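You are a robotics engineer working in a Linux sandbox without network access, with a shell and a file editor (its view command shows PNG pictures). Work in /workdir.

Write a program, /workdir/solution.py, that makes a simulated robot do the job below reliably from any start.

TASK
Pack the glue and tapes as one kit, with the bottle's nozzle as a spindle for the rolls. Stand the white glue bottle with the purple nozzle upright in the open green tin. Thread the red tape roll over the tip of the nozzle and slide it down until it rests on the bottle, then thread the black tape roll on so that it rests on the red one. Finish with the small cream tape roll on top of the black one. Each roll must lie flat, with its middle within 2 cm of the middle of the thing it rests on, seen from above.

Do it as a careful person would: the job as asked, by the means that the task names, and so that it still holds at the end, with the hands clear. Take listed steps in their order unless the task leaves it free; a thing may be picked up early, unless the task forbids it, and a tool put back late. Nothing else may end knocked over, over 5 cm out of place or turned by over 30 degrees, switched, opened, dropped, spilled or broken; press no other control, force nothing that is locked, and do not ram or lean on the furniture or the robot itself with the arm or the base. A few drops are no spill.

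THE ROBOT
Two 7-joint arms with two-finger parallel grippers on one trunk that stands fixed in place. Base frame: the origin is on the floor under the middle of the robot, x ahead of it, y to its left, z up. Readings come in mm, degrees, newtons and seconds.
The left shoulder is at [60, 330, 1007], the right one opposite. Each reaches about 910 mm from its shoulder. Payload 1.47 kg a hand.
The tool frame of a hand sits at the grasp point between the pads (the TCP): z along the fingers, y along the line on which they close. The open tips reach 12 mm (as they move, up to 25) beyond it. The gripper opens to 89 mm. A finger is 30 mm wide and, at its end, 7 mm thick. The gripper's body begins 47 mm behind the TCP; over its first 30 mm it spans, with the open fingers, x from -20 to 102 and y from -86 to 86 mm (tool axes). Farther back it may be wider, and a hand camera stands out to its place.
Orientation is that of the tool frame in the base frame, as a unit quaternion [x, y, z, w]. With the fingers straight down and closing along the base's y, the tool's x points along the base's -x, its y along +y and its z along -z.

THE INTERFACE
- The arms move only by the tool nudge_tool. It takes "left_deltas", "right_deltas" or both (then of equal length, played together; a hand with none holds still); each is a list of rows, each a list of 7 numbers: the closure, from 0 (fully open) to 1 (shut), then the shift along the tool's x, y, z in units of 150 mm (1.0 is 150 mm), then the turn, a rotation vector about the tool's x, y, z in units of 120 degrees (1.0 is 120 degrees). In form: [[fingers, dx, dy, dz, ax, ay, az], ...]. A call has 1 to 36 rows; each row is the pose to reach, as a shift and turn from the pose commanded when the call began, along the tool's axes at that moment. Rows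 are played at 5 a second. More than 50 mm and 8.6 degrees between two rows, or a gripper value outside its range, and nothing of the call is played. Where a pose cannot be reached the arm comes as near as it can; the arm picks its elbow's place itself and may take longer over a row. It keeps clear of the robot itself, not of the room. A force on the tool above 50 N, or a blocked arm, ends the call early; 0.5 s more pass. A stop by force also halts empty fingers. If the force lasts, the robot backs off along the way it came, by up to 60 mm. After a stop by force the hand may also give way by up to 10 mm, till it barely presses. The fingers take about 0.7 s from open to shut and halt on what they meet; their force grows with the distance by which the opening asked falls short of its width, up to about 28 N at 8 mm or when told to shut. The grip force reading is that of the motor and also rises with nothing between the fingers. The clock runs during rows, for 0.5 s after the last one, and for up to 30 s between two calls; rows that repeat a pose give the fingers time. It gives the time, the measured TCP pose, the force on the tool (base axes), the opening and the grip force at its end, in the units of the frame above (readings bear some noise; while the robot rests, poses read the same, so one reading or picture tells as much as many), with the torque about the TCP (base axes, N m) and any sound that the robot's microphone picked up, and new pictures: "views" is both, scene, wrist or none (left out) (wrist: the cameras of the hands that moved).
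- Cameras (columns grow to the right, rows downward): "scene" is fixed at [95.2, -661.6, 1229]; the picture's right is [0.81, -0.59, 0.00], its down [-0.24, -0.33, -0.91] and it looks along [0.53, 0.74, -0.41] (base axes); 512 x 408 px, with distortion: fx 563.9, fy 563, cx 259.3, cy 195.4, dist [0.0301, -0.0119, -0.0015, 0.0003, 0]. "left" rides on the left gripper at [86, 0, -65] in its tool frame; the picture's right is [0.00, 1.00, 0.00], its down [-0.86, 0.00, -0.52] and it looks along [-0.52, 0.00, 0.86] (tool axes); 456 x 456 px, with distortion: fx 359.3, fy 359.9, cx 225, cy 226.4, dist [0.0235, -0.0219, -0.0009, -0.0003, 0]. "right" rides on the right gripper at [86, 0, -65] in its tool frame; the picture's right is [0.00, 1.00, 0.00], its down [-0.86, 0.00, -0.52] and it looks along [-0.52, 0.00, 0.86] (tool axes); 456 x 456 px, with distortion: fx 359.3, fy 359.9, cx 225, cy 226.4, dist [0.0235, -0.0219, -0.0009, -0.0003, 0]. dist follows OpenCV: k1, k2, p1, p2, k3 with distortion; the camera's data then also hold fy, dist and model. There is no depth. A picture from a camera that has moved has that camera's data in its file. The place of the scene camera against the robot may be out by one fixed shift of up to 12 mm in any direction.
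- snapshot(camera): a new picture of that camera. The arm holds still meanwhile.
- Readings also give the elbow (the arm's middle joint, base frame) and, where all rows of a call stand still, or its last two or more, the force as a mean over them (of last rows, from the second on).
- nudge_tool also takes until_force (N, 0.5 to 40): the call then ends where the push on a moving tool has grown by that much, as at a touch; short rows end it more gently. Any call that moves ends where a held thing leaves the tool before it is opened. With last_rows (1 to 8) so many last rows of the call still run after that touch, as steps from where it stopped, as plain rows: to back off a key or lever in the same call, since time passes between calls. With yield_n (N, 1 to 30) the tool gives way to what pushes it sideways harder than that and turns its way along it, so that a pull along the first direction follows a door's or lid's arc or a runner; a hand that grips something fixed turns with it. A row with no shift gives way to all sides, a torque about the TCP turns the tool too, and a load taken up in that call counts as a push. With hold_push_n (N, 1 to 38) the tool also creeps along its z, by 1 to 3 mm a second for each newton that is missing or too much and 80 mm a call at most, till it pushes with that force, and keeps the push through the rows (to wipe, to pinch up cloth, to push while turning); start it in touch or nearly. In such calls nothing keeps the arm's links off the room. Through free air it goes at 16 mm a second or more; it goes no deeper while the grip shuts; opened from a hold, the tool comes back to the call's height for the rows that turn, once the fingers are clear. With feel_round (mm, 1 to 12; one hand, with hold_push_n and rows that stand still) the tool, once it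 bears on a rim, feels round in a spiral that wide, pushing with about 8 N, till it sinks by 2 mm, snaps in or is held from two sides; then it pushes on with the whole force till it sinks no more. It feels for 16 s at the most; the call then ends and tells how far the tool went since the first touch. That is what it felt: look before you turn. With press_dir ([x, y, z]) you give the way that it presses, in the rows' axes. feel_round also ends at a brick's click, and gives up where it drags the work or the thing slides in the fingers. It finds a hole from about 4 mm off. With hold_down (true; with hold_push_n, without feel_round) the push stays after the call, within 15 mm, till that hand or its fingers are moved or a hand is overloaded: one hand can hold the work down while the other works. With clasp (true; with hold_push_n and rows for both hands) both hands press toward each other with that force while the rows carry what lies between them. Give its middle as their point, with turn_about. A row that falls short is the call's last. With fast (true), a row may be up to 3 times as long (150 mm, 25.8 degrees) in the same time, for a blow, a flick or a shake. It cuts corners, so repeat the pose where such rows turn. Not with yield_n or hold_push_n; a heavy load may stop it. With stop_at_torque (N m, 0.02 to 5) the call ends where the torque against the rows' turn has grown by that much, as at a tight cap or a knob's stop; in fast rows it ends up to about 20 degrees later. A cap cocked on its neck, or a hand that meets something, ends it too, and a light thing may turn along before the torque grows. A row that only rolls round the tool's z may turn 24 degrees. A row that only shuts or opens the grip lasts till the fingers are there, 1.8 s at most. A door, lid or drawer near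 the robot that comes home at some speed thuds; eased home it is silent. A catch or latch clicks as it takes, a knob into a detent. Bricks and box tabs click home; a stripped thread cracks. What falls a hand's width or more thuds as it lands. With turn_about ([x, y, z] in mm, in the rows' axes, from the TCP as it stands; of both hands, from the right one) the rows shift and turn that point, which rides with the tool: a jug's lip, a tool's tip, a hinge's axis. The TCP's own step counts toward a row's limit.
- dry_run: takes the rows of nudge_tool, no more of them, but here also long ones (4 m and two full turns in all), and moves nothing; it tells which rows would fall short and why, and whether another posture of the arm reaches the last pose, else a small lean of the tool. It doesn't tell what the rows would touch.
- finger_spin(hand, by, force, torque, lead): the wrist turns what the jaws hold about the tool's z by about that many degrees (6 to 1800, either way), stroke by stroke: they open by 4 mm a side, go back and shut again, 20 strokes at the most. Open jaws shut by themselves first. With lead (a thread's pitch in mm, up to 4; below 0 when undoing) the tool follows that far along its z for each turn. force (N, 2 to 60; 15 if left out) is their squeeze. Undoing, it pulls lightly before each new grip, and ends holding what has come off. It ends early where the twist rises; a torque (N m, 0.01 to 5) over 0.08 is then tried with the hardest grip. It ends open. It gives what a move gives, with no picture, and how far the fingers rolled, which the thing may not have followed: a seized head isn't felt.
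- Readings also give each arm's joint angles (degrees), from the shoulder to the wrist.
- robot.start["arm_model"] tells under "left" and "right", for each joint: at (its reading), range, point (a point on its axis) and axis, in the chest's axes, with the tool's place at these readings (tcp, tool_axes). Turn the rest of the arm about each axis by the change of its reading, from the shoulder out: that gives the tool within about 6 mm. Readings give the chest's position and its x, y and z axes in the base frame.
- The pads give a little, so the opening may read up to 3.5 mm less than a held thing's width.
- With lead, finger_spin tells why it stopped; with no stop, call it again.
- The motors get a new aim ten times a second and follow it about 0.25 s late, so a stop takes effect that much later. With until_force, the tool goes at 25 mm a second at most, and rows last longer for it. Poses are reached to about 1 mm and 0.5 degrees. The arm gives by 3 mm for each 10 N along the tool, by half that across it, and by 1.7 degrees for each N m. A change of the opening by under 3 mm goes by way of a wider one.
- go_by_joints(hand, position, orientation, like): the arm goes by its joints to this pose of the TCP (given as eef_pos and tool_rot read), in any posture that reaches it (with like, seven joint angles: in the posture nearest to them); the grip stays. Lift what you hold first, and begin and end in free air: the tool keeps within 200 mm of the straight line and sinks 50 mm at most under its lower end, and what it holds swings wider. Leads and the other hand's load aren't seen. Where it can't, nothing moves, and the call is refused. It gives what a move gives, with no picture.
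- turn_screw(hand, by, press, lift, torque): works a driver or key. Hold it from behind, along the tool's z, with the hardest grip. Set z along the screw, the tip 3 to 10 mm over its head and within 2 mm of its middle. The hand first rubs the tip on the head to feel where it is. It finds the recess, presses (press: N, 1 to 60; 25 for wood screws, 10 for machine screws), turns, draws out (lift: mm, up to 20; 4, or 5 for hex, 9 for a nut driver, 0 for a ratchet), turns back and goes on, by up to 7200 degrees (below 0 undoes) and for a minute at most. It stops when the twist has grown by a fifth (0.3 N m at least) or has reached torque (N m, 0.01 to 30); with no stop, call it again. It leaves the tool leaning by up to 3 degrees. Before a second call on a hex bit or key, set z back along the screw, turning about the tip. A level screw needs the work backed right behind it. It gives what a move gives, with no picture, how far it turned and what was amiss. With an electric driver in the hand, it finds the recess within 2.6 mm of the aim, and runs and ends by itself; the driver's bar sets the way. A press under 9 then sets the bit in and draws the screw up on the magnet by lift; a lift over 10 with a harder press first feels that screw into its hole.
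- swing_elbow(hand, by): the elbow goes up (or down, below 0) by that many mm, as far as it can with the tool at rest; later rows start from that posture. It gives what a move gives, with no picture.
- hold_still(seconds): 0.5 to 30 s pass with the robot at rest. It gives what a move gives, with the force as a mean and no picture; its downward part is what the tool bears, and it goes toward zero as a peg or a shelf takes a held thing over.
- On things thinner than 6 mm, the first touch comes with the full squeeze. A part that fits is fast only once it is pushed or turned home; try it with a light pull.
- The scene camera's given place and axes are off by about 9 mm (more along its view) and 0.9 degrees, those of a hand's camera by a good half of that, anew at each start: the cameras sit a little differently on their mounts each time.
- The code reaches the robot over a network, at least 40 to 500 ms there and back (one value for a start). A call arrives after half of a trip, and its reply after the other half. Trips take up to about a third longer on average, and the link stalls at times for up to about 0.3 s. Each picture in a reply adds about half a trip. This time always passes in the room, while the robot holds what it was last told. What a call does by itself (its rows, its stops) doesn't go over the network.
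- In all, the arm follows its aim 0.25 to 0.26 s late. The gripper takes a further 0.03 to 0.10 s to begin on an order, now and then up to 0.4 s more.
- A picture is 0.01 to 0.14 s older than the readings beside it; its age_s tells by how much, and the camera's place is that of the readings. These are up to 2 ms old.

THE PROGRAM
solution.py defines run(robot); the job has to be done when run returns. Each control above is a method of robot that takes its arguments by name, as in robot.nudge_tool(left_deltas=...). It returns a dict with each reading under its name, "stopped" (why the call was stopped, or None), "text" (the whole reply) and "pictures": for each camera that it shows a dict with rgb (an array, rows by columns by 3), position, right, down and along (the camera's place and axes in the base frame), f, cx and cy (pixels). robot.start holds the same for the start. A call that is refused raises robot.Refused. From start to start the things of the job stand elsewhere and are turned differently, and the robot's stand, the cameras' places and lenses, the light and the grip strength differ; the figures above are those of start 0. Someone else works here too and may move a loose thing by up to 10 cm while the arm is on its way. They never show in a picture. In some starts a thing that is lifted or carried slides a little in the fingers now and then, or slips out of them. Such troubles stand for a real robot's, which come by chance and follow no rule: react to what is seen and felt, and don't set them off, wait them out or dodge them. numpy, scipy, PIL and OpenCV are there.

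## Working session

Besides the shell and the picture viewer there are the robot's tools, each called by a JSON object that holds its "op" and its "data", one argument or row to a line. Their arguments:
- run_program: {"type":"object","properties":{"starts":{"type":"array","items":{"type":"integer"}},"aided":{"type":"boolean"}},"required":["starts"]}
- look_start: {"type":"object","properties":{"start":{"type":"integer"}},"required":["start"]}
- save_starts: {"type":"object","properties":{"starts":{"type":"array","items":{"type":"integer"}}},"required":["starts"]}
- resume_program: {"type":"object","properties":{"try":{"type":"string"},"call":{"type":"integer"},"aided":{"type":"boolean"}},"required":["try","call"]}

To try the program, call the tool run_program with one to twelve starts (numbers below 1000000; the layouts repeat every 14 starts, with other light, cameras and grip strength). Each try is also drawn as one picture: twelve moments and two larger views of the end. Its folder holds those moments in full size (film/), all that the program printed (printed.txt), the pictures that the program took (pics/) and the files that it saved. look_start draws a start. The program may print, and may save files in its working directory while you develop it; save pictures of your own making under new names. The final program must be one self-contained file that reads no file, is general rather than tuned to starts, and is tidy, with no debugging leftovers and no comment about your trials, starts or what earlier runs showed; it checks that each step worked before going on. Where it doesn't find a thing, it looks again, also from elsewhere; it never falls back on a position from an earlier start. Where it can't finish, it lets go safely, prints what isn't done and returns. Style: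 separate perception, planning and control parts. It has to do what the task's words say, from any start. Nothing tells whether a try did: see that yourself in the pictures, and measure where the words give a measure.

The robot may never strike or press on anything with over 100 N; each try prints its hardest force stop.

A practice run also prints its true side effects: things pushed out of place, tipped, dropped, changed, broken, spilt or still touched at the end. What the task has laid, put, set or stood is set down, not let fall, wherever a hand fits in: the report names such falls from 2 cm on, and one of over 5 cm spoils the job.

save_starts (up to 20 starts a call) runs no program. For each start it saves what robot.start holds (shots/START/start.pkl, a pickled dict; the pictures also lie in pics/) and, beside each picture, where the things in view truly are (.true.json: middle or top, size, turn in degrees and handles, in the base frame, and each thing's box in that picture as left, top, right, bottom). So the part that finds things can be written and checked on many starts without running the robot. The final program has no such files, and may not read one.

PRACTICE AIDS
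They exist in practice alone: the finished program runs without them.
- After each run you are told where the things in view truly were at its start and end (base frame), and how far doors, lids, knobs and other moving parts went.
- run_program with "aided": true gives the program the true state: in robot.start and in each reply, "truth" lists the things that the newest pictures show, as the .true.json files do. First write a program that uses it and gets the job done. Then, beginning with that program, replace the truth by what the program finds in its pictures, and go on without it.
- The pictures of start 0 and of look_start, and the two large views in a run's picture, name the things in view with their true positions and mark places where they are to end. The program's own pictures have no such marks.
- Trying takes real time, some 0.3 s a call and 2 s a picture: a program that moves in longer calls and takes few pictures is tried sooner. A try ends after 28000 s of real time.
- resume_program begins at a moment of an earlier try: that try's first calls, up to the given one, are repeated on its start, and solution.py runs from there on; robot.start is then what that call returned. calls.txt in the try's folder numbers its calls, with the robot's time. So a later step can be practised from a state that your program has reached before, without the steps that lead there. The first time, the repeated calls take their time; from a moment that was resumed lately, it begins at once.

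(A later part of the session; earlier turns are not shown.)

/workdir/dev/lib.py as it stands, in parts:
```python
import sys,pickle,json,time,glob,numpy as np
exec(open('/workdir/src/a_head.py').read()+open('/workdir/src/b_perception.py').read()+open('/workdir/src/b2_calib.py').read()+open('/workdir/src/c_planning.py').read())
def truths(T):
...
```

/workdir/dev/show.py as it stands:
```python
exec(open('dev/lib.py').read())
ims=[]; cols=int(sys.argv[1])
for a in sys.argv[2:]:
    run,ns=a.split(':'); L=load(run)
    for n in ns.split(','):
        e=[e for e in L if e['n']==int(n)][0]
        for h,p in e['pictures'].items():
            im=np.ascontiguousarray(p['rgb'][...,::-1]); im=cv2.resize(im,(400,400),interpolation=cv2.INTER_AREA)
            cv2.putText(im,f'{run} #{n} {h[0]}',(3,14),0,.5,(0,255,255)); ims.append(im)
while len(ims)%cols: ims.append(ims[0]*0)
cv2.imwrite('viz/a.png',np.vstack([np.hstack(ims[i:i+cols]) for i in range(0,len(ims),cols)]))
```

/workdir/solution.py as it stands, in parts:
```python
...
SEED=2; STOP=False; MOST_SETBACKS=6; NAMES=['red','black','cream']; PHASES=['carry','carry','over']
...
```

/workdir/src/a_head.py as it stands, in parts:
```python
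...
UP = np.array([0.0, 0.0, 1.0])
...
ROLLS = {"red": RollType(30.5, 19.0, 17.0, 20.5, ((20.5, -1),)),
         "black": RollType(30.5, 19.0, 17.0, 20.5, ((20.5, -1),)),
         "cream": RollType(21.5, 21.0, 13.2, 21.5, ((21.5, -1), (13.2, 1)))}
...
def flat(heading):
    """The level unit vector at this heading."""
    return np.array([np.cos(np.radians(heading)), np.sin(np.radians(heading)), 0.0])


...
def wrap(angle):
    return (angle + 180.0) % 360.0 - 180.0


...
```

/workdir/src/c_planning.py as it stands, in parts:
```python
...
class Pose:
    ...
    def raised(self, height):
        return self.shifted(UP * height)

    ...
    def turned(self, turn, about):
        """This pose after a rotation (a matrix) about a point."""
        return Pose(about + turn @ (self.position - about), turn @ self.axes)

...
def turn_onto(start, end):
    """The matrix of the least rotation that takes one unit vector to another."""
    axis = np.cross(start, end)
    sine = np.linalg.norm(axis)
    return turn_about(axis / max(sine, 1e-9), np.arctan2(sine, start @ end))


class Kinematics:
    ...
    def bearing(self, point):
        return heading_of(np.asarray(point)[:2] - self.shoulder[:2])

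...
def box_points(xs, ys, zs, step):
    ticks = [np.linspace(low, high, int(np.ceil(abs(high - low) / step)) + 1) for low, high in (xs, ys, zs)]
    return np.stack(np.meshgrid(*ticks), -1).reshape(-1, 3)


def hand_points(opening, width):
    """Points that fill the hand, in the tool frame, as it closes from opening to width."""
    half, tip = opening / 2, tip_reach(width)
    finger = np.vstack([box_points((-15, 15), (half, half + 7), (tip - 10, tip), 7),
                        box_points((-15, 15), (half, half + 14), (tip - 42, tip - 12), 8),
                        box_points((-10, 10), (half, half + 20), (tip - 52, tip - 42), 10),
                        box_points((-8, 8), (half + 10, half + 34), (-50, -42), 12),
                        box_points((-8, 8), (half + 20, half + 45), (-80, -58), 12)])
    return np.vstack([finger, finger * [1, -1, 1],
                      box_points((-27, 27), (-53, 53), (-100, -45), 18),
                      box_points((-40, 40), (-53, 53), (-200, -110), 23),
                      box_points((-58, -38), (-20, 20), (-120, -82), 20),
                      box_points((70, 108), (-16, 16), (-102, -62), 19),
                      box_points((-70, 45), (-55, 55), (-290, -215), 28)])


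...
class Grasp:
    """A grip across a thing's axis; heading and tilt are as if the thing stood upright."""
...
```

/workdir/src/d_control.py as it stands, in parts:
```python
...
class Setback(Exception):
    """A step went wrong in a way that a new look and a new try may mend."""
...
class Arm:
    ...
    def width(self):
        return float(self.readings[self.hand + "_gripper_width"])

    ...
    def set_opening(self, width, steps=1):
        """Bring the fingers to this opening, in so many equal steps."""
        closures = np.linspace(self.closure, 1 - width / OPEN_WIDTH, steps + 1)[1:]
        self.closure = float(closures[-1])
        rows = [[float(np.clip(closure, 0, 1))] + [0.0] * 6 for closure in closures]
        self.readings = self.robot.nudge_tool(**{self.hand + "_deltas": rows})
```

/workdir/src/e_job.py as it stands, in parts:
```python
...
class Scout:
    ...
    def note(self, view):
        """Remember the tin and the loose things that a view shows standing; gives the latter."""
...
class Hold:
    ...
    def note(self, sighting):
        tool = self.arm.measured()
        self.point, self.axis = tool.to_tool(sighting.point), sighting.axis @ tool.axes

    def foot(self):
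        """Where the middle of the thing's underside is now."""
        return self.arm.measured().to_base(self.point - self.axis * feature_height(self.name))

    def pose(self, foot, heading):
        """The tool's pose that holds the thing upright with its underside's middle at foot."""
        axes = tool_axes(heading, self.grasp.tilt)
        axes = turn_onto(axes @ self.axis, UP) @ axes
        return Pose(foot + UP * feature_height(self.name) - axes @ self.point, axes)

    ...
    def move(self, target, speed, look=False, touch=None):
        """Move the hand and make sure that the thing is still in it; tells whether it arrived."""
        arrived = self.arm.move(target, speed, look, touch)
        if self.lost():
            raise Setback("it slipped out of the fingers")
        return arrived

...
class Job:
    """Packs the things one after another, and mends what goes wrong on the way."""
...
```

```bash
cd /workdir && sed -n '/^#89 /,/^#104 /p' runs/017_start6/trace.txt | cut -c1-200; cat runs/017_start6/printed.txt | head; ls runs/017_start6;  python dev/show.py 4 017_start10:57,60,61,63 017_start11:61 017_start3:51 017_start7:53 017_start2:99
```

```text
#89 pick/grip/set_opening l t272.2 [852, 300, 780] w59.8 Fz0.1
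      T glu [719, 20, 824] t0 | ins [718, 19, 845] t2 | ins [857, 299, 760] t0 | pap [570, -190, 760] t0
#90 grip l t273.9 [852, 302, 850] w59.8 Fz-0.9 pic
      T glu [719, 20, 824] t0 | ins [718, 19, 845] t2 | ins [857, 301, 829] t0 | pap [570, -190, 760] t0
#91 carry l t275.6 [850, 299, 942] w59.8 Fz-0.7
      T glu [719, 20, 824] t0 | ins [718, 19, 845] t2 | ins [855, 299, 921] t0 | pap [570, -190, 760] t0
#92 carry l t279.2 [664, 47, 941] w59.8 Fz-1.0 pic
      T glu [719, 20, 824] t0 | ins [718, 19, 845] t2 | ins [669, 44, 920] t1 | pap [570, -190, 760] t0 | bat [720, 20, 775] t0
#93 thread l t281.6 [716, 23, 941] w59.8 Fz-1.2
      T glu [719, 20, 824] t0 | ins [718, 19, 845] t2 | ins [720, 21, 920] t0 | pap [570, -190, 760] t0 | bat [720, 20, 775] t0
#94 lower l t283.9 [714, 21, 902] w59.8 Fz-0.6 pic
      T glu [719, 20, 824] t0 | ins [718, 19, 845] t2 | ins [719, 19, 881] t0 | pap [570, -190, 760] t0 | bat [720, 20, 775] t0
#95 lower l t285.1 [715, 21, 902] w59.8 Fz0.0
#96 lower l t288.0 [716, 22, 885] w59.8 Fz-0.6 STOP stopped in row 11 (left hand): the force on the tool changed by as muc pic
      T glu [719, 20, 824] t0 | ins [719, 19, 845] t0 | ins [721, 19, 864] t0 | pap [570, -190, 760] t0 | bat [720, 20, 775] t0
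... touch black True -2.0
#97 thread/release/set_opening l t289.8 [716, 22, 885] w81.5 Fz-0.4
#98 release/rise l t291.8 [716, 23, 955] w81.5 Fz0.7
#99 in_place/look_round l t293.3 [720, 19, 966] w81.5 Fz0.4 pic
... review black 2.3 -1.0 0.6 1.0
... plan cream Grasp(hand='right', heading=15.307038515433359, tilt=20, height=3.0, width=43.0, opening=65.0)
#100 park/travel l t296.8 [720, 19, 1000] w81.5 Fz-0.4
#101 park/travel/travel l t299.4 [430, 400, 1072] w81.5 Fz0.8
      T glu [719, 20, 824] t0 | ins [719, 19, 845] t0 | ins [721, 19, 864] t0 | pap [570, -190, 760] t0
#102 approach/hover/set_opening r t300.6 [430, -400, 1071] w64.8 Fz0.1
#103 hover/travel/travel r t302.1 [566, -191, 1001] w64.8 Fz0.6
      T glu [719, 20, 824] t0 | ins [719, 19, 845] t0 | ins [721, 19, 864] t0 | pap [570, -190, 760] t0 | bat [720, 20, 775] t0
#104 watch/view/picture r t302.1 [566, -191, 1001] w64.8 Fz0.6 pic
While threading the black roll onto the red one: it slipped out of the fingers.
While laying the cream roll on the black one: it slipped out of the fingers.
Gave up: it is nowhere to be seen.
Not done: laying the cream roll on the black one.
calls.txt
film
film.png
log.pkl
pics
printed.txt
solution.py
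trace.txt
```

View /workdir/viz/a.png

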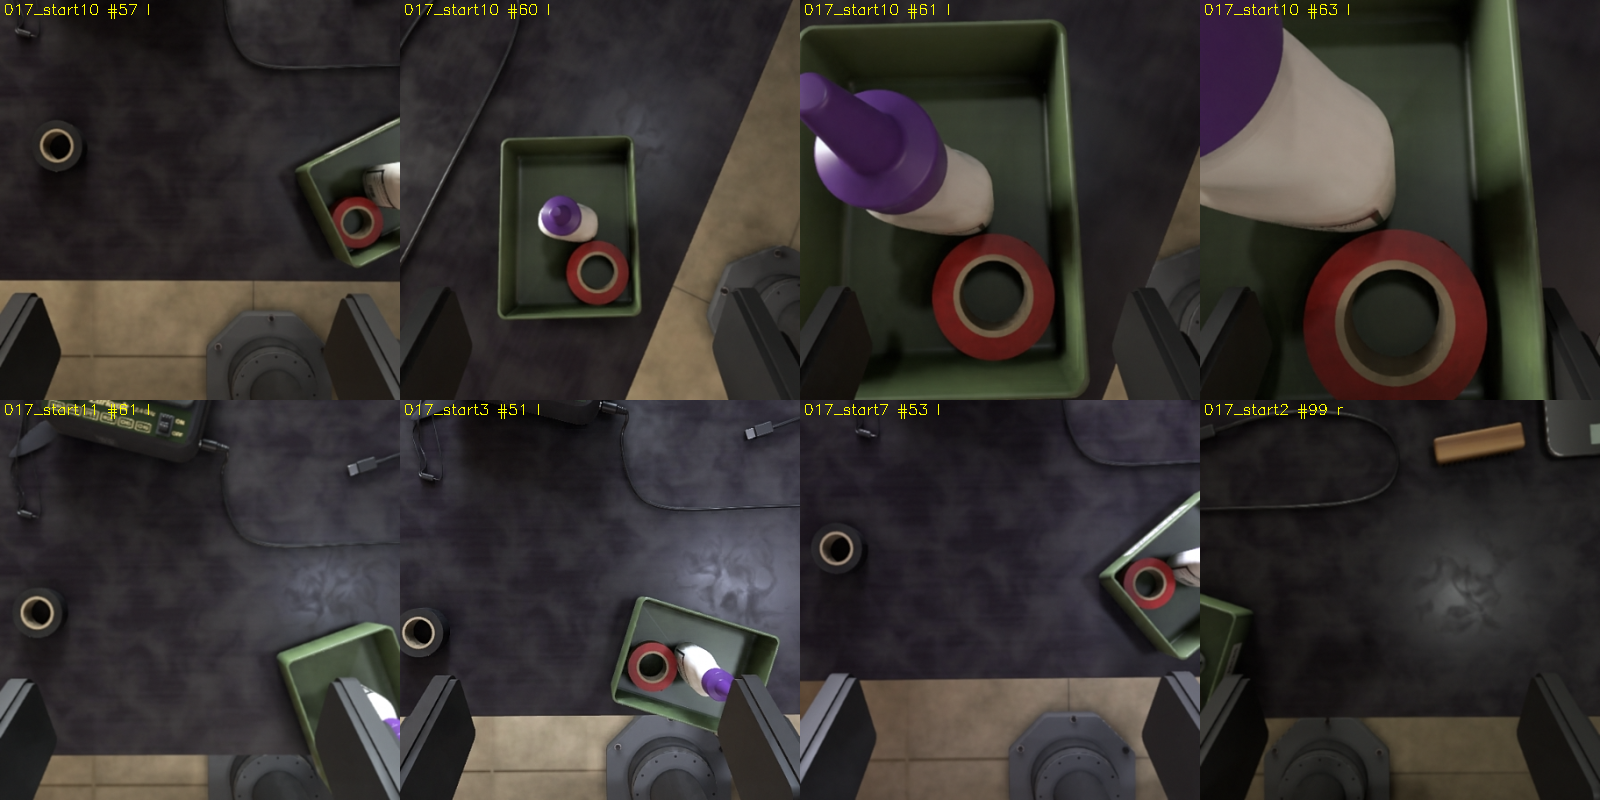

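```bash
cd /workdir && grep -E "left the tool|thud" runs/0*/trace.txt | sed -e 's/stopped in row/row/; s/the held thing left the tool; the comm[a-z]*//; s/runs.//; s/.trace.txt//' | cut -c1-150
```

```text
011_start12:#219 put_aside/release/set_opening l t582.5 [526, 216, 829] w82.1 Fz0.3 heard:thud
011_start22:#73 thread/aim/carry l t214.9 [532, -6, 939] w0.2 Fz0.3 STOP row 8 (left hand):  heard:thud pic
012_start32:#48 pick r t164.5 [707, -363, 942] w0.0 Fz-0.2 STOP row 5 (right hand):  pic
012_start32:>>> While standing the glue bottle in the tin: the right hand did not arrive (row 5 (right hand):  pose is now the measured one).
012_start32:#64 stand/aim/carry r t201.4 [670, -44, 941] w0.0 Fz-0.2 STOP row 13 (right hand):  pic
012_start33:#34 pick r t139.6 [633, -123, 942] w0.1 Fz-0.6 STOP row 5 (right hand):  pic
012_start33:>>> While standing the glue bottle in the tin: the right hand did not arrive (row 5 (right hand):  pose is now the measured one).
012_start37:#87 let_go/put_aside/carry r t226.4 [620, -56, 950] w0.0 Fz-0.2 STOP row 1 (right hand):  pic
012_start38:#69 thread/aim/carry l t200.8 [682, 280, 940] w0.0 Fz0.8 STOP row 8 (left hand):  heard:thud pic
012_start40:#27 stand/aim/carry r t125.0 [660, 63, 942] w0.0 Fz0.1 STOP row 19 (right hand):  pic
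012_start40:#57 pick l t198.8 [836, 258, 848] w0.0 Fz-0.5 STOP row 5 (left hand):  pic
012_start40:>>> While threading the red roll onto the bottle: the left hand did not arrive (row 5 (left hand):  pose is now the measured one).
013_start1:#52 thread/aim/carry l t147.6 [580, 66, 939] w73.6 Fz-0.3 heard:thud
013_start10:#68 thread/aim/carry l t179.2 [625, 58, 938] w72.8 Fz-0.5 heard:thud
013_start3:#43 thread l t136.3 [571, 141, 937] w72.4 Fz0.2 heard:thud
013_start5:#34 aim/carry r t120.3 [642, 29, 942] w0.1 Fz0.1 STOP row 6 (right hand):  pic
013_start6:#51 thread/aim/carry l t161.1 [668, 45, 934] w74.1 Fz-0.3 heard:thud
013_start8:#68 thread/aim/carry l t185.5 [490, -58, 940] w73.0 Fz0.3 heard:thud
014_start30:#32 aim/carry r t117.7 [585, -5, 940] w0.0 Fz0.5 STOP row 11 (right hand):  pic
014_start30:#44 aim/carry r t151.9 [591, -20, 942] w0.0 Fz-0.9 STOP row 7 (right hand):  pic
014_start30:#56 aim/carry r t185.6 [590, -13, 940] w0.0 Fz0.1 STOP row 7 (right hand):  pic
014_start30:#67 pick/grip r t215.8 [638, -136, 941] w0.0 Fz0.7 STOP row 5 (right hand):  pic
014_start37:#31 pick/grip r t99.5 [621, -56, 943] w0.0 Fz0.4 STOP row 5 (right hand):  pic
014_start37:#63 pick/grip l t172.0 [646, 357, 847] w0.0 Fz0.0 STOP row 5 (left hand):  pic
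014_start5:#30 pick/grip r t117.7 [633, -121, 942] w0.1 Fz-0.1 STOP row 5 (right hand):  pic
014_start5:#56 pick/grip l t191.9 [784, 250, 850] w0.0 Fz0.3 STOP row 5 (left hand):  pic
015_start1:#50 grip r t145.9 [525, -23, 942] w0.0 Fz0.2 STOP row 5 (right hand):  pic
015_start6:#65 grip r t223.7 [800, -404, 941] w0.1 Fz0.8 STOP row 5 (right hand):  pic
015_start9:#145 grip r t392.9 [646, -154, 850] w0.2 Fz-0.3 STOP row 5 (right hand):  pic
017_start1:#83 aim/carry l t231.3 [567, 50, 942] w55.2 Fz0.7 heard:thud
017_start10:#47 aim/carry l t148.0 [621, 52, 937] w73.4 Fz-0.5 heard:thud
017_start10:#66 carry l t195.4 [627, 68, 939] w0.0 Fz1.0 STOP row 4 (left hand): 
017_start11:#55 aim/carry l t176.1 [478, 91, 936] w72.2 Fz-0.4 heard:thud
017_start2:#93 aim/carry r t251.5 [534, -17, 938] w54.2 Fz1.1 heard:thud
017_start6:#79 carry l t246.6 [855, 305, 941] w0.1 Fz-0.2 STOP row 4 (left hand):  heard:thud
017_start7:#47 aim/carry l t152.7 [634, 49, 937] w72.7 Fz0.7 heard:thud
```

```bash
cd /workdir && python - <<'EOF'
p='src/c_planning.py'; s=open(p).read()
s=s.replace('''    """Points that fill the hand, in the tool frame, as it closes from opening to width."""''','''    """Points in the tool frame that fill the hand and the way of its fingertips as it closes
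    from opening to width."""''')
s=s.replace('''    return np.vstack([finger, finger * [1, -1, 1],
''','''    return np.vstack([finger, finger * [1, -1, 1],
                      box_points((-15, 15), (-half - 7, half + 7), (tip, tip), 4),
''')
open(p,'w').write(s)
EOF
cat > dev/odd.py <<'EOF'

# ---- practice only: leave one roll in an odd pose to exercise the recoveries ----
_grip0, _plan0, _odd = Job.grip, Job.plan, {}
def _case(job):
    if not _odd:
        r = job.arms['left'].robot.start
        b = [t for t in r['truth'] if t['name'] == 'glue bottle']
        _odd['rng'] = np.random.default_rng(int(abs(r['left_eef_pos'][0] * 1000)) + SEED)
        _odd['case'] = CASES[int(_odd['rng'].integers(len(CASES)))]
    return _odd['case']
def _plan(self, name, goals):
    g = _plan0(self, name, goals)
    c, n = _case(self)
    if name == n and 'done' not in _odd and c == 'edge':
        g = Grasp(g.hand, g.heading, 45, g.height, g.width, g.opening)
    return g
def _grip(self, name, grasp):
    _grip0(self, name, grasp)
    c, n = _case(self)
    if name != n or 'done' in _odd: return
    _odd['done'] = True
    rng, hold, arm, sc = _odd['rng'], self.hold, self.hold.arm, self.scout
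    here = hold.foot(); h = arm.kinematics.bearing(here)
    if c == 'edge':
        h += rng.uniform(-70, 70); k = ROLLS[name]
        mid = np.r_[here[:2], sc.bench + k.radius + 2]
        p = hold.pose(mid - UP * k.height / 2, h); p = p.turned(turn_onto(UP, flat(h)), mid)
        arm.move(p.raised(70)); arm.move(p, 25., touch=2.)
    elif c in ('lean', 'top'):
        o = sc.loose['black' if name == 'red' else 'cream'].point
        f = o + flat(rng.uniform(0, 360)) * (rng.uniform(33, 42) if c == 'lean' else 12) + 4 * UP
        p = hold.pose(f, arm.kinematics.bearing(f)); arm.move(p.raised(60)); arm.move(p, 25., touch=2.)
    elif c == 'nozzle':
        f = np.r_[sc.spindle, sc.bench + 160]; h = arm.kinematics.bearing(f)
        arm.move(arm.pose.raised(90)); arm.move(hold.pose(f + flat(rng.uniform(0, 360)) * rng.uniform(3, 9), h))
    arm.set_opening(min(arm.width() + 20, 89)); arm.move(arm.pose.raised(70)); arm.set_opening(0.0)
    r = arm.robot.nudge_tool(**{arm.hand + '_deltas': [[1.0] + [0.0] * 6]}, views='both')
    note('DROPPED', name, c, [(x['name'][:3], x['centre'], x.get('tilt')) for x in r.get('truth') or [] if 'centre' in x and x['name'] in ('glue bottle', 'insulating tape', 'paper tape roll')])
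    raise Setback('left in an odd pose')
Job.grip, Job.plan = _grip, _plan
EOF
cat > build.sh <<'EOF'
#!/bin/bash
cd /workdir
cat src/a_head.py src/b_perception.py src/b2_calib.py src/c_planning.py src/d_control.py src/e_job.py > solution.py
if [ -n "$1" ]; then cat dev/wrap.py >> solution.py; else sed -i '/# DEV$/d' solution.py; fi
if [ -n "$2" ]; then echo "$2" >> solution.py; cat dev/$1.py >> solution.py; fi
python -c "import ast;ast.parse(open('solution.py').read())" && wc -l solution.py
EOF
./build.sh odd "SEED=0; MOST_SETBACKS=6; CASES=[('edge','red'),('edge','cream'),('edge','black'),('lean','red'),('top','red'),('lean','black'),('nozzle','red'),('nozzle','black'),('nozzle','cream')]"
```

```text
1640 solution.py
```

{"op": "run_program", "data": {
  "starts": [0,1,2,3,4,6,7,8,10,11],
  "aided": true
}}

```text
start 0: the program ran to its end; ended at 611 s after 178 calls; force stops 0; side effects: none; picture: runs/018_start0/film.png
truly, at the start (base frame, mm): glue bottle middle [535.0, -128.0, 820.0], turned -100.0 degrees; battery tin top [597.0, 68.0, 754.0], turned 46.0 degrees; insulating tape middle [617.0, 265.0, 759.0], turned 96.0 degrees; insulating tape middle [733.0, 253.0, 759.0], turned 41.0 degrees; paper tape roll middle [610.0, -310.0, 760.0], turned 150.0 degrees; battery tin middle [597.0, 68.0, 775.0], turned 46.0 degrees
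truly, at the end (base frame, mm): glue bottle middle [597.0, 67.0, 824.0], turned -87.0 degrees; battery tin top [597.0, 68.0, 754.0], turned 46.0 degrees; insulating tape middle [598.0, 67.0, 845.0], turned 77.0 degrees; insulating tape middle [598.0, 67.0, 864.0], turned 21.0 degrees; paper tape roll middle [594.0, 68.0, 884.0], turned 178.0 degrees; anticlockwise propeller middle [739.0, 685.0, 980.0], turned -90.0 degrees; front left motor middle [739.0, 685.0, 948.0], turned to 0.0 degrees (shut 0.0, open 360.0)
truly, parts that move: transmitter power switch slides from 0 (shut) to 8 (open) mm: 0 at the start, 0 to 0 on the way, 0 at the end; roll trim slider slides from -8 (shut) to 8 (open) mm: -0 at the start, -0 to -0 on the way, -0 at the end; pitch stick turns from 0 (shut) to 24 (open) degrees: 0 at the start, 0 to 0 on the way, 0 at the end; yaw trim slider slides from -8 (shut) to 8 (open) mm: -0 at the start, -0 to -0 on the way, -0 at the end; pitch trim slider slides from -8 (shut) to 8 (open) mm: -0 at the start, -0 to -0 on the way, -0 at the end; roll gimbal turns from 0 (shut) to 24 (open) degrees: -0 at the start, -0 to -0 on the way, -0 at the end; throttle stick turns from -24 (shut) to 24 (open) degrees: -24 at the start, -24 to -24 on the way, -24 at the end; throttle trim slider slides from -8 (shut) to 8 (open) mm: -0 at the start, -0 to -0 on the way, -0 at the end
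While laying the cream roll on the black one: left in an odd pose.
While laying the cream roll on the black one: no hand can get at it.
While laying the cream roll on the black one: no hand can get at it.
While laying the cream roll on the black one: no hand can get at it.
While laying the cream roll on the black one: no hand can get at it.
While laying the cream roll on the black one: no hand can get at it.
Gave up: too much went wrong.
Not done: laying the cream roll on the black one.

start 1: the program ran to its end; ended at 426 s after 169 calls; force stops 0; side effects: tape red tipped; picture: runs/018_start1/film.png
truly, at the start (base frame, mm): glue bottle middle [490.0, -40.0, 820.0], turned 35.0 degrees; battery tin top [620.0, 20.0, 754.0], turned -90.0 degrees; insulating tape middle [711.0, 336.0, 759.0], turned 84.0 degrees; insulating tape middle [547.0, 154.0, 759.0], turned 94.0 degrees; paper tape roll middle [514.0, 39.0, 760.0], turned -171.0 degrees; battery tin middle [620.0, 20.0, 775.0], turned -90.0 degrees; anticlockwise propeller middle [739.0, 685.0, 980.0], turned -90.0 degrees; earphone splitter middle [766.0, 424.0, 753.0], turned 165.0 degrees
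truly, at the end (base frame, mm): glue bottle middle [620.0, 19.0, 824.0], turned 34.0 degrees; battery tin top [620.0, 20.0, 754.0], turned -90.0 degrees; insulating tape middle [620.0, 19.0, 845.0], turned 100.0 degrees; insulating tape middle [620.0, 19.0, 864.0], turned 96.0 degrees; paper tape roll middle [621.0, 19.0, 884.0], turned 173.0 degrees; anticlockwise propeller middle [739.0, 685.0, 980.0], turned -90.0 degrees
truly, parts that move: transmitter power switch slides from 0 (shut) to 8 (open) mm: 0 at the start, 0 to 0 on the way, 0 at the end; roll trim slider slides from -8 (shut) to 8 (open) mm: -0 at the start, -0 to -0 on the way, -0 at the end; bind button slides from 0 (shut) to 2 (open) mm: -0 at the start, -0 to -0 on the way, -0 at the end; front right motor turns from 0 (shut) to 360 (open) degrees: -0 at the start, -0 to -0 on the way, -0 at the end; pitch stick turns from 0 (shut) to 24 (open) degrees: 0 at the start, 0 to 0 on the way, 0 at the end; yaw trim slider slides from -8 (shut) to 8 (open) mm: -0 at the start, -0 to -0 on the way, -0 at the end; pitch trim slider slides from -8 (shut) to 8 (open) mm: -0 at the start, -0 to -0 on the way, -0 at the end; sprung minus contact slides from 0 (shut) to 5 (open) mm: -0 at the start, -0 to -0 on the way, -0 at the end
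While threading the red roll onto the bottle: it slipped out of the fingers.
While threading the red roll onto the bottle: it slipped out of the fingers.
While threading the red roll onto the bottle: left in an odd pose.
While threading the red roll onto the bottle: it slipped out of the fingers.

start 2: the program ran to its end; ended at 462 s after 142 calls; force stops 0; side effects: tape red was dropped, not set down; picture: runs/018_start2/film.png
truly, at the start (base frame, mm): glue bottle middle [695.0, -245.0, 820.0], turned -152.0 degrees; battery tin top [582.0, 17.0, 754.0], turned -19.0 degrees; insulating tape middle [649.0, 161.0, 759.0], turned 13.0 degrees; insulating tape middle [542.0, 185.0, 759.0], turned 24.0 degrees; paper tape roll middle [534.0, -112.0, 760.0], turned -95.0 degrees; battery tin middle [582.0, 17.0, 775.0], turned -19.0 degrees
truly, at the end (base frame, mm): glue bottle middle [583.0, 16.0, 824.0], turned -127.0 degrees; battery tin top [582.0, 17.0, 754.0], turned -19.0 degrees; insulating tape middle [584.0, 15.0, 845.0], turned 0.0 degrees; insulating tape middle [542.0, 185.0, 759.0], turned 24.0 degrees; paper tape roll middle [534.0, -112.0, 760.0], turned -95.0 degrees
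truly, parts that move: transmitter power switch slides from 0 (shut) to 8 (open) mm: 0 at the start, 0 to 0 on the way, 0 at the end; roll trim slider slides from -8 (shut) to 8 (open) mm: -0 at the start, -0 to -0 on the way, -0 at the end; bind button slides from 0 (shut) to 2 (open) mm: -0 at the start, -0 to -0 on the way, -0 at the end; pitch stick turns from 0 (shut) to 24 (open) degrees: 0 at the start, 0 to 0 on the way, 0 at the end; yaw trim slider slides from -8 (shut) to 8 (open) mm: -0 at the start, -0 to -0 on the way, -0 at the end; roll gimbal turns from 0 (shut) to 24 (open) degrees: -0 at the start, -0 to -0 on the way, -0 at the end; antenna turns from 0 (shut) to 90 (open) degrees: 0 at the start, 0 to 0 on the way, 0 at the end; throttle stick turns from -24 (shut) to 24 (open) degrees: -24 at the start, -24 to -24 on the way, -24 at the end
While threading the red roll onto the bottle: left in an odd pose.
Gave up: it is nowhere to be seen.
Not done: threading the red roll onto the bottle.
Not done: threading the black roll onto the red one.
Not done: laying the cream roll on the black one.

start 3: the program ran to its end; ended at 453 s after 179 calls; force stops 0; side effects: none; picture: runs/018_start3/film.png
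truly, at the start (base frame, mm): glue bottle middle [688.0, -200.0, 820.0], turned -25.0 degrees; battery tin top [574.0, 137.0, 754.0], turned 73.0 degrees; insulating tape middle [725.0, 217.0, 759.0], turned -143.0 degrees; insulating tape middle [615.0, 481.0, 759.0], turned 59.0 degrees; paper tape roll middle [553.0, -222.0, 760.0], turned -76.0 degrees; battery tin middle [574.0, 137.0, 775.0], turned 73.0 degrees
truly, at the end (base frame, mm): glue bottle middle [574.0, 139.0, 824.0], turned 6.0 degrees; battery tin top [574.0, 137.0, 754.0], turned 73.0 degrees; insulating tape middle [574.0, 139.0, 845.0], turned 131.0 degrees; insulating tape middle [575.0, 138.0, 864.0], turned 24.0 degrees; paper tape roll middle [575.0, 138.0, 884.0], turned -46.0 degrees; battery tin middle [574.0, 137.0, 775.0], turned 73.0 degrees
truly, parts that move: transmitter power switch slides from 0 (shut) to 8 (open) mm: 0 at the start, 0 to 0 on the way, 0 at the end; roll trim slider slides from -8 (shut) to 8 (open) mm: -0 at the start, -0 to -0 on the way, -0 at the end; pitch stick turns from 0 (shut) to 24 (open) degrees: 0 at the start, 0 to 0 on the way, 0 at the end; roll gimbal turns from 0 (shut) to 24 (open) degrees: -0 at the start, -0 to -0 on the way, -0 at the end; pitch trim slider slides from -8 (shut) to 8 (open) mm: -0 at the start, -0 to -0 on the way, -0 at the end; right channel knob turns from 0 (shut) to 270 (open) degrees: 0 at the start, 0 to 0 on the way, 0 at the end; antenna turns from 0 (shut) to 90 (open) degrees: 0 at the start, 0 to 0 on the way, 0 at the end; front right motor turns from 0 (shut) to 360 (open) degrees: -0 at the start, -0 to -0 on the way, -0 at the end
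While threading the red roll onto the bottle: left in an odd pose.
While threading the red roll onto the bottle: the fingers do not get round it.
hold unseen cream

start 4: the program ran to its end; ended at 219 s after 76 calls; force stops 0; side effects: none; picture: runs/018_start4/film.png
truly, at the start (base frame, mm): glue bottle middle [715.0, -363.0, 820.0], turned -178.0 degrees; battery tin top [666.0, 21.0, 754.0], turned -125.0 degrees; insulating tape middle [671.0, 258.0, 759.0], turned 140.0 degrees; insulating tape middle [862.0, 298.0, 759.0], turned -89.0 degrees; paper tape roll middle [698.0, -278.0, 760.0], turned 83.0 degrees; battery tin middle [666.0, 21.0, 775.0], turned -125.0 degrees
truly, at the end (base frame, mm): glue bottle middle [666.0, 20.0, 824.0], turned -144.0 degrees; battery tin top [666.0, 21.0, 754.0], turned -125.0 degrees; insulating tape middle [852.0, 303.0, 778.0], turned -137.0 degrees; insulating tape middle [862.0, 298.0, 759.0], turned -89.0 degrees; paper tape roll middle [698.0, -278.0, 760.0], turned 83.0 degrees
truly, parts that move: transmitter power switch slides from 0 (shut) to 8 (open) mm: 0 at the start, 0 to 0 on the way, 0 at the end; bind button slides from 0 (shut) to 2 (open) mm: -0 at the start, -0 to -0 on the way, -0 at the end; roll trim slider slides from -8 (shut) to 8 (open) mm: -0 at the start, -0 to -0 on the way, -0 at the end; pitch stick turns from 0 (shut) to 24 (open) degrees: 0 at the start, 0 to 0 on the way, 0 at the end; pitch trim slider slides from -8 (shut) to 8 (open) mm: -0 at the start, -0 to -0 on the way, -0 at the end; roll gimbal turns from 0 (shut) to 24 (open) degrees: -0 at the start, -0 to -0 on the way, -0 at the end; right channel knob turns from 0 (shut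) to 270 (open) degrees: 0 at the start, 0 to 0 on the way, 0 at the end; sprung minus contact slides from 0 (shut) to 5 (open) mm: -0 at the start, -0 to -0 on the way, -0 at the end
While threading the red roll onto the bottle: left in an odd pose.
While threading the red roll onto the bottle: no hand can get at it.
While threading the red roll onto the bottle: no hand can get at it.
While threading the red roll onto the bottle: no hand can get at it.
While threading the red roll onto the bottle: no hand can get at it.
While threading the red roll onto the bottle: no hand can get at it.
Gave up: too much went wrong.
Not done: threading the red roll onto the bottle.
Not done: threading the black roll onto the red one.
Not done: laying the cream roll on the black one.

start 6: the program ran to its end; ended at 708 s after 182 calls; force stops 0; side effects: none; picture: runs/018_start6/film.png
truly, at the start (base frame, mm): glue bottle middle [803.0, -406.0, 820.0], turned 103.0 degrees; battery tin top [720.0, 20.0, 754.0], turned -90.0 degrees; insulating tape middle [596.0, 106.0, 759.0], turned -110.0 degrees; insulating tape middle [858.0, 306.0, 759.0], turned 62.0 degrees; paper tape roll middle [570.0, -190.0, 760.0], turned 6.0 degrees
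truly, at the end (base frame, mm): glue bottle middle [720.0, 20.0, 824.0], turned 137.0 degrees; battery tin top [720.0, 20.0, 754.0], turned -90.0 degrees; insulating tape middle [720.0, 20.0, 845.0], turned -112.0 degrees; insulating tape middle [722.0, 22.0, 864.0], turned 47.0 degrees; paper tape roll middle [719.0, 15.0, 884.0], turned 28.0 degrees
truly, parts that move: transmitter power switch slides from 0 (shut) to 8 (open) mm: 0 at the start, 0 to 0 on the way, 0 at the end; roll trim slider slides from -8 (shut) to 8 (open) mm: -0 at the start, -0 to -0 on the way, -0 at the end; bind button slides from 0 (shut) to 2 (open) mm: -0 at the start, -0 to -0 on the way, -0 at the end; pitch stick turns from 0 (shut) to 24 (open) degrees: 0 at the start, 0 to 0 on the way, 0 at the end; roll gimbal turns from 0 (shut) to 24 (open) degrees: -0 at the start, -0 to -0 on the way, -0 at the end; pitch trim slider slides from -8 (shut) to 8 (open) mm: -0 at the start, -0 to -0 on the way, -0 at the end; yaw trim slider slides from -8 (shut) to 8 (open) mm: -0 at the start, -0 to -0 on the way, -0 at the end; sprung minus contact slides from 0 (shut) to 5 (open) mm: -0 at the start, -0 to -0 on the way, -0 at the end
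While laying the cream roll on the black one: left in an odd pose.
While laying the cream roll on the black one: no hand can get at it.
While laying the cream roll on the black one: no hand can get at it.
While laying the cream roll on the black one: no hand can get at it.
While laying the cream roll on the black one: no hand can get at it.
While laying the cream roll on the black one: no hand can get at it.
Gave up: too much went wrong.
Not done: laying the cream roll on the black one.

start 7: the program ran to its end; ended at 260 s after 111 calls; force stops 0; side effects: tape red tipped; picture: runs/018_start7/film.png
truly, at the start (base frame, mm): glue bottle middle [706.0, -168.0, 820.0], turned 56.0 degrees; battery tin top [685.0, 24.0, 754.0], turned 130.0 degrees; insulating tape middle [605.0, 352.0, 759.0], turned -69.0 degrees; insulating tape middle [719.0, 455.0, 759.0], turned 11.0 degrees; paper tape roll middle [673.0, -317.0, 760.0], turned 163.0 degrees; battery tin middle [685.0, 24.0, 775.0], turned 130.0 degrees
truly, at the end (base frame, mm): glue bottle middle [686.0, 25.0, 824.0], turned 72.0 degrees; battery tin top [685.0, 24.0, 754.0], turned 130.0 degrees; insulating tape middle [686.0, 25.0, 845.0], turned -122.0 degrees; insulating tape middle [685.0, 25.0, 864.0], turned -25.0 degrees; paper tape roll middle [685.0, 26.0, 884.0], turned -168.0 degrees
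truly, parts that move: transmitter power switch slides from 0 (shut) to 8 (open) mm: 0 at the start, 0 to 0 on the way, 0 at the end
While threading the red roll onto the bottle: left in an odd pose.

start 8: the program ran to its end; ended at 344 s after 134 calls; force stops 0; side effects: none; picture: runs/018_start8/film.png
truly, at the start (base frame, mm): glue bottle middle [608.0, -388.0, 820.0], turned 176.0 degrees; battery tin top [532.0, -96.0, 754.0], turned -178.0 degrees; insulating tape middle [495.0, 66.0, 759.0], turned 18.0 degrees; insulating tape middle [642.0, 119.0, 759.0], turned -129.0 degrees; paper tape roll middle [582.0, -308.0, 760.0], turned -130.0 degrees; battery tin middle [532.0, -96.0, 775.0], turned -178.0 degrees
truly, at the end (base frame, mm): glue bottle middle [532.0, -96.0, 824.0], turned -151.0 degrees; battery tin top [532.0, -96.0, 754.0], turned -178.0 degrees; insulating tape middle [533.0, -96.0, 845.0], turned 5.0 degrees; insulating tape middle [532.0, -97.0, 864.0], turned -151.0 degrees; paper tape roll middle [531.0, -97.0, 884.0], turned -107.0 degrees; battery tin middle [532.0, -96.0, 775.0], turned -178.0 degrees
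truly, parts that move: transmitter power switch slides from 0 (shut) to 8 (open) mm: 0 at the start, 0 to 0 on the way, 0 at the end; roll trim slider slides from -8 (shut) to 8 (open) mm: -0 at the start, -0 to -0 on the way, -0 at the end; yaw trim slider slides from -8 (shut) to 8 (open) mm: -0 at the start, -0 to -0 on the way, -0 at the end; pitch stick turns from 0 (shut) to 24 (open) degrees: 0 at the start, 0 to 0 on the way, 0 at the end; pitch trim slider slides from -8 (shut) to 8 (open) mm: -0 at the start, -0 to -0 on the way, -0 at the end; throttle stick turns from -24 (shut) to 24 (open) degrees: -24 at the start, -24 to -24 on the way, -24 at the end; throttle trim slider slides from -8 (shut) to 8 (open) mm: -0 at the start, -0 to -0 on the way, -0 at the end; roll gimbal turns from 0 (shut) to 24 (open) degrees: -0 at the start, -0 to -0 on the way, -0 at the end
While threading the red roll onto the bottle: left in an odd pose.

start 10: the program ran to its end; ended at 640 s after 256 calls; force stops 0; side effects: none; picture: runs/018_start10/film.png
truly, at the start (base frame, mm): glue bottle middle [827.0, -253.0, 820.0], turned -6.0 degrees; battery tin top [674.0, 28.0, 754.0], turned 117.0 degrees; insulating tape middle [720.0, 222.0, 759.0], turned 12.0 degrees; insulating tape middle [723.0, 428.0, 759.0], turned -92.0 degrees; paper tape roll middle [759.0, -270.0, 760.0], turned -166.0 degrees
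truly, at the end (base frame, mm): glue bottle middle [676.0, 27.0, 824.0], turned 19.0 degrees; insulating tape middle [676.0, 27.0, 845.0], turned 11.0 degrees; insulating tape middle [676.0, 28.0, 864.0], turned -126.0 degrees; paper tape roll middle [676.0, 27.0, 884.0], turned -141.0 degrees
truly, parts that move: transmitter power switch slides from 0 (shut) to 8 (open) mm: 0 at the start, 0 to 0 on the way, 0 at the end; roll trim slider slides from -8 (shut) to 8 (open) mm: -0 at the start, -0 to -0 on the way, -0 at the end; bind button slides from 0 (shut) to 2 (open) mm: -0 at the start, -0 to -0 on the way, -0 at the end; pitch stick turns from 0 (shut) to 24 (open) degrees: 0 at the start, 0 to 0 on the way, 0 at the end; yaw trim slider slides from -8 (shut) to 8 (open) mm: -0 at the start, -0 to -0 on the way, -0 at the end; pitch trim slider slides from -8 (shut) to 8 (open) mm: -0 at the start, -0 to -0 on the way, -0 at the end; roll gimbal turns from 0 (shut) to 24 (open) degrees: -0 at the start, -0 to -0 on the way, -0 at the end; throttle trim slider slides from -8 (shut) to 8 (open) mm: -0 at the start, -0 to -0 on the way, -0 at the end
While threading the red roll onto the bottle: left in an odd pose.
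While threading the red roll onto the bottle: the fingers do not get round it.
While threading the red roll onto the bottle: the fingers do not get round it.
While threading the red roll onto the bottle: the fingers do not get round it.

start 11: the program ran to its end; ended at 271 s after 111 calls; force stops 0; side effects: none; picture: runs/018_start11/film.png
truly, at the start (base frame, mm): glue bottle middle [668.0, -79.0, 820.0], turned -65.0 degrees; battery tin top [525.0, 64.0, 754.0], turned 20.0 degrees; insulating tape middle [580.0, 314.0, 759.0], turned 139.0 degrees; insulating tape middle [640.0, 454.0, 759.0], turned -107.0 degrees; paper tape roll middle [594.0, -70.0, 760.0], turned 28.0 degrees; battery tin middle [525.0, 64.0, 775.0], turned 20.0 degrees
truly, at the end (base frame, mm): glue bottle middle [525.0, 64.0, 824.0], turned -47.0 degrees; battery tin top [525.0, 64.0, 754.0], turned 20.0 degrees; insulating tape middle [525.0, 64.0, 845.0], turned 111.0 degrees; insulating tape middle [526.0, 64.0, 864.0], turned -136.0 degrees; paper tape roll middle [524.0, 63.0, 884.0], turned 41.0 degrees
truly, parts that move: transmitter power switch slides from 0 (shut) to 8 (open) mm: 0 at the start, 0 to 0 on the way, 0 at the end; roll trim slider slides from -8 (shut) to 8 (open) mm: -0 at the start, -0 to -0 on the way, -0 at the end; roll gimbal turns from 0 (shut) to 24 (open) degrees: -0 at the start, -0 to -0 on the way, -0 at the end; yaw trim slider slides from -8 (shut) to 8 (open) mm: -0 at the start, -0 to -0 on the way, -0 at the end; bind button slides from 0 (shut) to 2 (open) mm: -0 at the start, -0 to -0 on the way, -0 at the end; sprung minus contact slides from 0 (shut) to 5 (open) mm: -0 at the start, -0 to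 -0 on the way, -0 at the end; throttle stick turns from -24 (shut) to 24 (open) degrees: -24 at the start, -24 to -24 on the way, -24 at the end; throttle trim slider slides from -8 (shut) to 8 (open) mm: -0 at the start, -0 to -0 on the way, -0 at the end
While threading the black roll onto the red one: left in an odd pose.
```

```bash
cd /workdir && for r in runs/018_*; do echo == $r; grep -E "DROPPED|\.\.\. inspect |plan .*Grasp" $r/trace.txt | sed -n '/DROPPED/,$p' | sed -e 's/np.float64//; s/\(\.[0-9][0-9]\)[0-9]*/\1/g' | cut -c1-230 | head -7; done
```

```text
== runs/018_start0
... DROPPED cream nozzle [('glu', [597.0, 67.0, 824.0], 0), ('ins', [598.0, 67.0, 845.0], 0), ('ins', [598.0, 67.0, 864.0], 0), ('pap', [594.0, 68.0, 884.0], 0)]
... inspect cream 31 Sighting(point=array([593.79 ,  69.84, 894.34 ]), axis=array([ 0.00, -0.00,  0.99]), support=1.0)
... inspect cream 29 Sighting(point=array([593.73,  69.78, 894.49]), axis=array([-4.53e-04, -6.09e-03,  9.99e-01]), support=1.0)
... inspect cream 30 Sighting(point=array([593.75,  69.78 , 894.59]), axis=array([ 0.00, -0.00,  0.99]), support=1.0)
... inspect cream 29 Sighting(point=array([593.81,  69.74, 894.49]), axis=array([-0.00  , -0.00,  0.99]), support=1.0)
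... inspect cream 30 Sighting(point=array([593.82,  69.72, 894.49]), axis=array([ 3.95e-04, -4.01e-03,  9.99e-01]), support=1.0)
== runs/018_start1
... DROPPED red lean [('glu', [620.0, 19.0, 824.0], 0), ('ins', [513.0, 180.0, 772.0], 26), ('ins', [547.0, 154.0, 759.0], 0), ('pap', [514.0, 39.0, 760.0], 0)]
... inspect red 32 Sighting(point=array([509.05 , 181.23, 780.25]), axis=array([-0.35,  0.26,  0.89]), support=1.0)
... plan red Grasp(hand='left', heading=321.69, tilt=15, height=3.0, width=61.0, opening=83.0)
... plan red Grasp(hand='left', heading=-4.96, tilt=10, height=3.0, width=61.0, opening=83.0)
... plan black Grasp(hand='left', heading=329.97, tilt=20, height=3.0, width=61.0, opening=83.0)
... plan cream Grasp(hand='left', heading=-12.74, tilt=25, height=3.0, width=43.0, opening=65.0)
== runs/018_start10
... DROPPED red lean [('glu', [676.0, 27.0, 824.0], 0), ('ins', [764.0, 418.0, 772.0], 27), ('ins', [723.0, 428.0, 759.0], 0), ('pap', [759.0, -270.0, 760.0], 0)]
... plan red Grasp(hand='left', heading=347.05, tilt=25, height=3.0, width=61.0, opening=83.0)
... plan red Grasp(hand='left', heading=347.10, tilt=25, height=3.0, width=61.0, opening=83.0)
... plan red Grasp(hand='left', heading=347.09, tilt=25, height=3.0, width=61.0, opening=83.0)
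... plan red Grasp(hand='left', heading=347.10, tilt=25, height=3.0, width=61.0, opening=83.0)
... plan red Grasp(hand='left', heading=347.11, tilt=25, height=3.0, width=61.0, opening=83.0)
... plan red Grasp(hand='left', heading=347.06, tilt=25, height=3.0, width=61.0, opening=83.0)
== runs/018_start11
... DROPPED black edge [('glu', [525.0, 64.0, 824.0], 0), ('ins', [525.0, 64.0, 845.0], 1), ('ins', [596.0, 436.0, 759.0], 0), ('pap', [594.0, -70.0, 760.0], 0)]
... plan black Grasp(hand='left', heading=11.17, tilt=15, height=3.0, width=61.0, opening=83.0)
... plan cream Grasp(hand='right', heading=25.99, tilt=15, height=3.0, width=43.0, opening=65.0)
== runs/018_start2
... DROPPED red nozzle [('glu', [583.0, 16.0, 824.0], 0), ('ins', [584.0, 15.0, 845.0], 6), ('ins', [542.0, 185.0, 759.0], 0), ('pap', [534.0, -112.0, 760.0], 0)]
... inspect red 0 None
... inspect red 2 None
... inspect red 2 None
... inspect red 0 None
... inspect red 0 None
... inspect red 0 None
== runs/018_start3
... DROPPED red lean [('glu', [574.0, 139.0, 824.0], 0), ('ins', [602.0, 443.0, 772.0], 28), ('ins', [615.0, 481.0, 759.0], 0), ('pap', [553.0, -222.0, 760.0], 0)]
... plan red Grasp(hand='left', heading=251.78, tilt=30, height=3.0, width=61.0, opening=83.0)
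... plan red Grasp(hand='left', heading=261.42, tilt=25, height=3.0, width=61.0, opening=83.0)
... plan red Grasp(hand='left', heading=261.50, tilt=25, height=3.0, width=61.0, opening=83.0)
... plan red Grasp(hand='left', heading=261.48, tilt=25, height=3.0, width=61.0, opening=83.0)
... plan red Grasp(hand='left', heading=261.48, tilt=25, height=3.0, width=61.0, opening=83.0)
... inspect red 34 Sighting(point=array([600.55 , 438.57, 780.64]), axis=array([-0.18, -0.45,  0.87]), support=0.98)
== runs/018_start4
... DROPPED red top [('glu', [666.0, 20.0, 824.0], 0), ('ins', [852.0, 303.0, 778.0], 0), ('ins', [862.0, 298.0, 759.0], 0), ('pap', [698.0, -278.0, 760.0], 0)]
== runs/018_start6
... DROPPED cream nozzle [('glu', [720.0, 20.0, 824.0], 0), ('ins', [720.0, 20.0, 845.0], 0), ('ins', [722.0, 22.0, 864.0], 0), ('pap', [719.0, 15.0, 884.0], 0)]
... inspect cream 52 Sighting(point=array([718.53,  14.17, 894.37]), axis=array([-1.32e-02, -7.70e-05,  9.99e-01]), support=1.0)
... inspect cream 57 Sighting(point=array([718.59,  14.25, 894.54]), axis=array([-1.28e-02,  9.68e-04,  9.99e-01]), support=1.0)
... inspect cream 54 Sighting(point=array([718.58,  14.20, 894.40]), axis=array([-0.01 ,  0.00,  0.99]), support=1.0)
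... inspect cream 44 Sighting(point=array([718.63,  14.20, 894.48]), axis=array([-0.01,  0.00,  0.99]), support=1.0)
... inspect cream 51 Sighting(point=array([718.54,  14.06, 894.31]), axis=array([-0.01  ,  0.00,  0.99]), support=1.0)
== runs/018_start7
... DROPPED red edge [('glu', [686.0, 25.0, 824.0], 0), ('ins', [677.0, 363.0, 759.0], 180), ('ins', [719.0, 455.0, 759.0], 0), ('pap', [673.0, -317.0, 760.0], 0)]
... plan red Grasp(hand='left', heading=3.11, tilt=20, height=3.0, width=61.0, opening=83.0)
... plan black Grasp(hand='left', heading=10.75, tilt=20, height=3.0, width=61.0, opening=83.0)
... plan cream Grasp(hand='right', heading=1.28, tilt=20, height=3.0, width=43.0, opening=65.0)
== runs/018_start8
... DROPPED red top [('glu', [532.0, -96.0, 824.0], 0), ('ins', [653.0, 112.0, 778.0], 0), ('ins', [642.0, 119.0, 759.0], 0), ('pap', [582.0, -308.0, 760.0], 0)]
... inspect red 51 Sighting(point=array([653.06, 111.73, 787.07]), axis=array([0.00, 0.00, 0.99]), support=1.0)
... plan red Grasp(hand='left', heading=-20.21, tilt=15, height=3.0, width=61.0, opening=83.0)
... plan red Grasp(hand='left', heading=-31.30, tilt=10, height=3.0, width=61.0, opening=83.0)
... plan black Grasp(hand='left', heading=-20.03, tilt=20, height=3.0, width=61.0, opening=83.0)
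... plan cream Grasp(hand='right', heading=2.44, tilt=15, height=3.0, width=43.0, opening=65.0)
```

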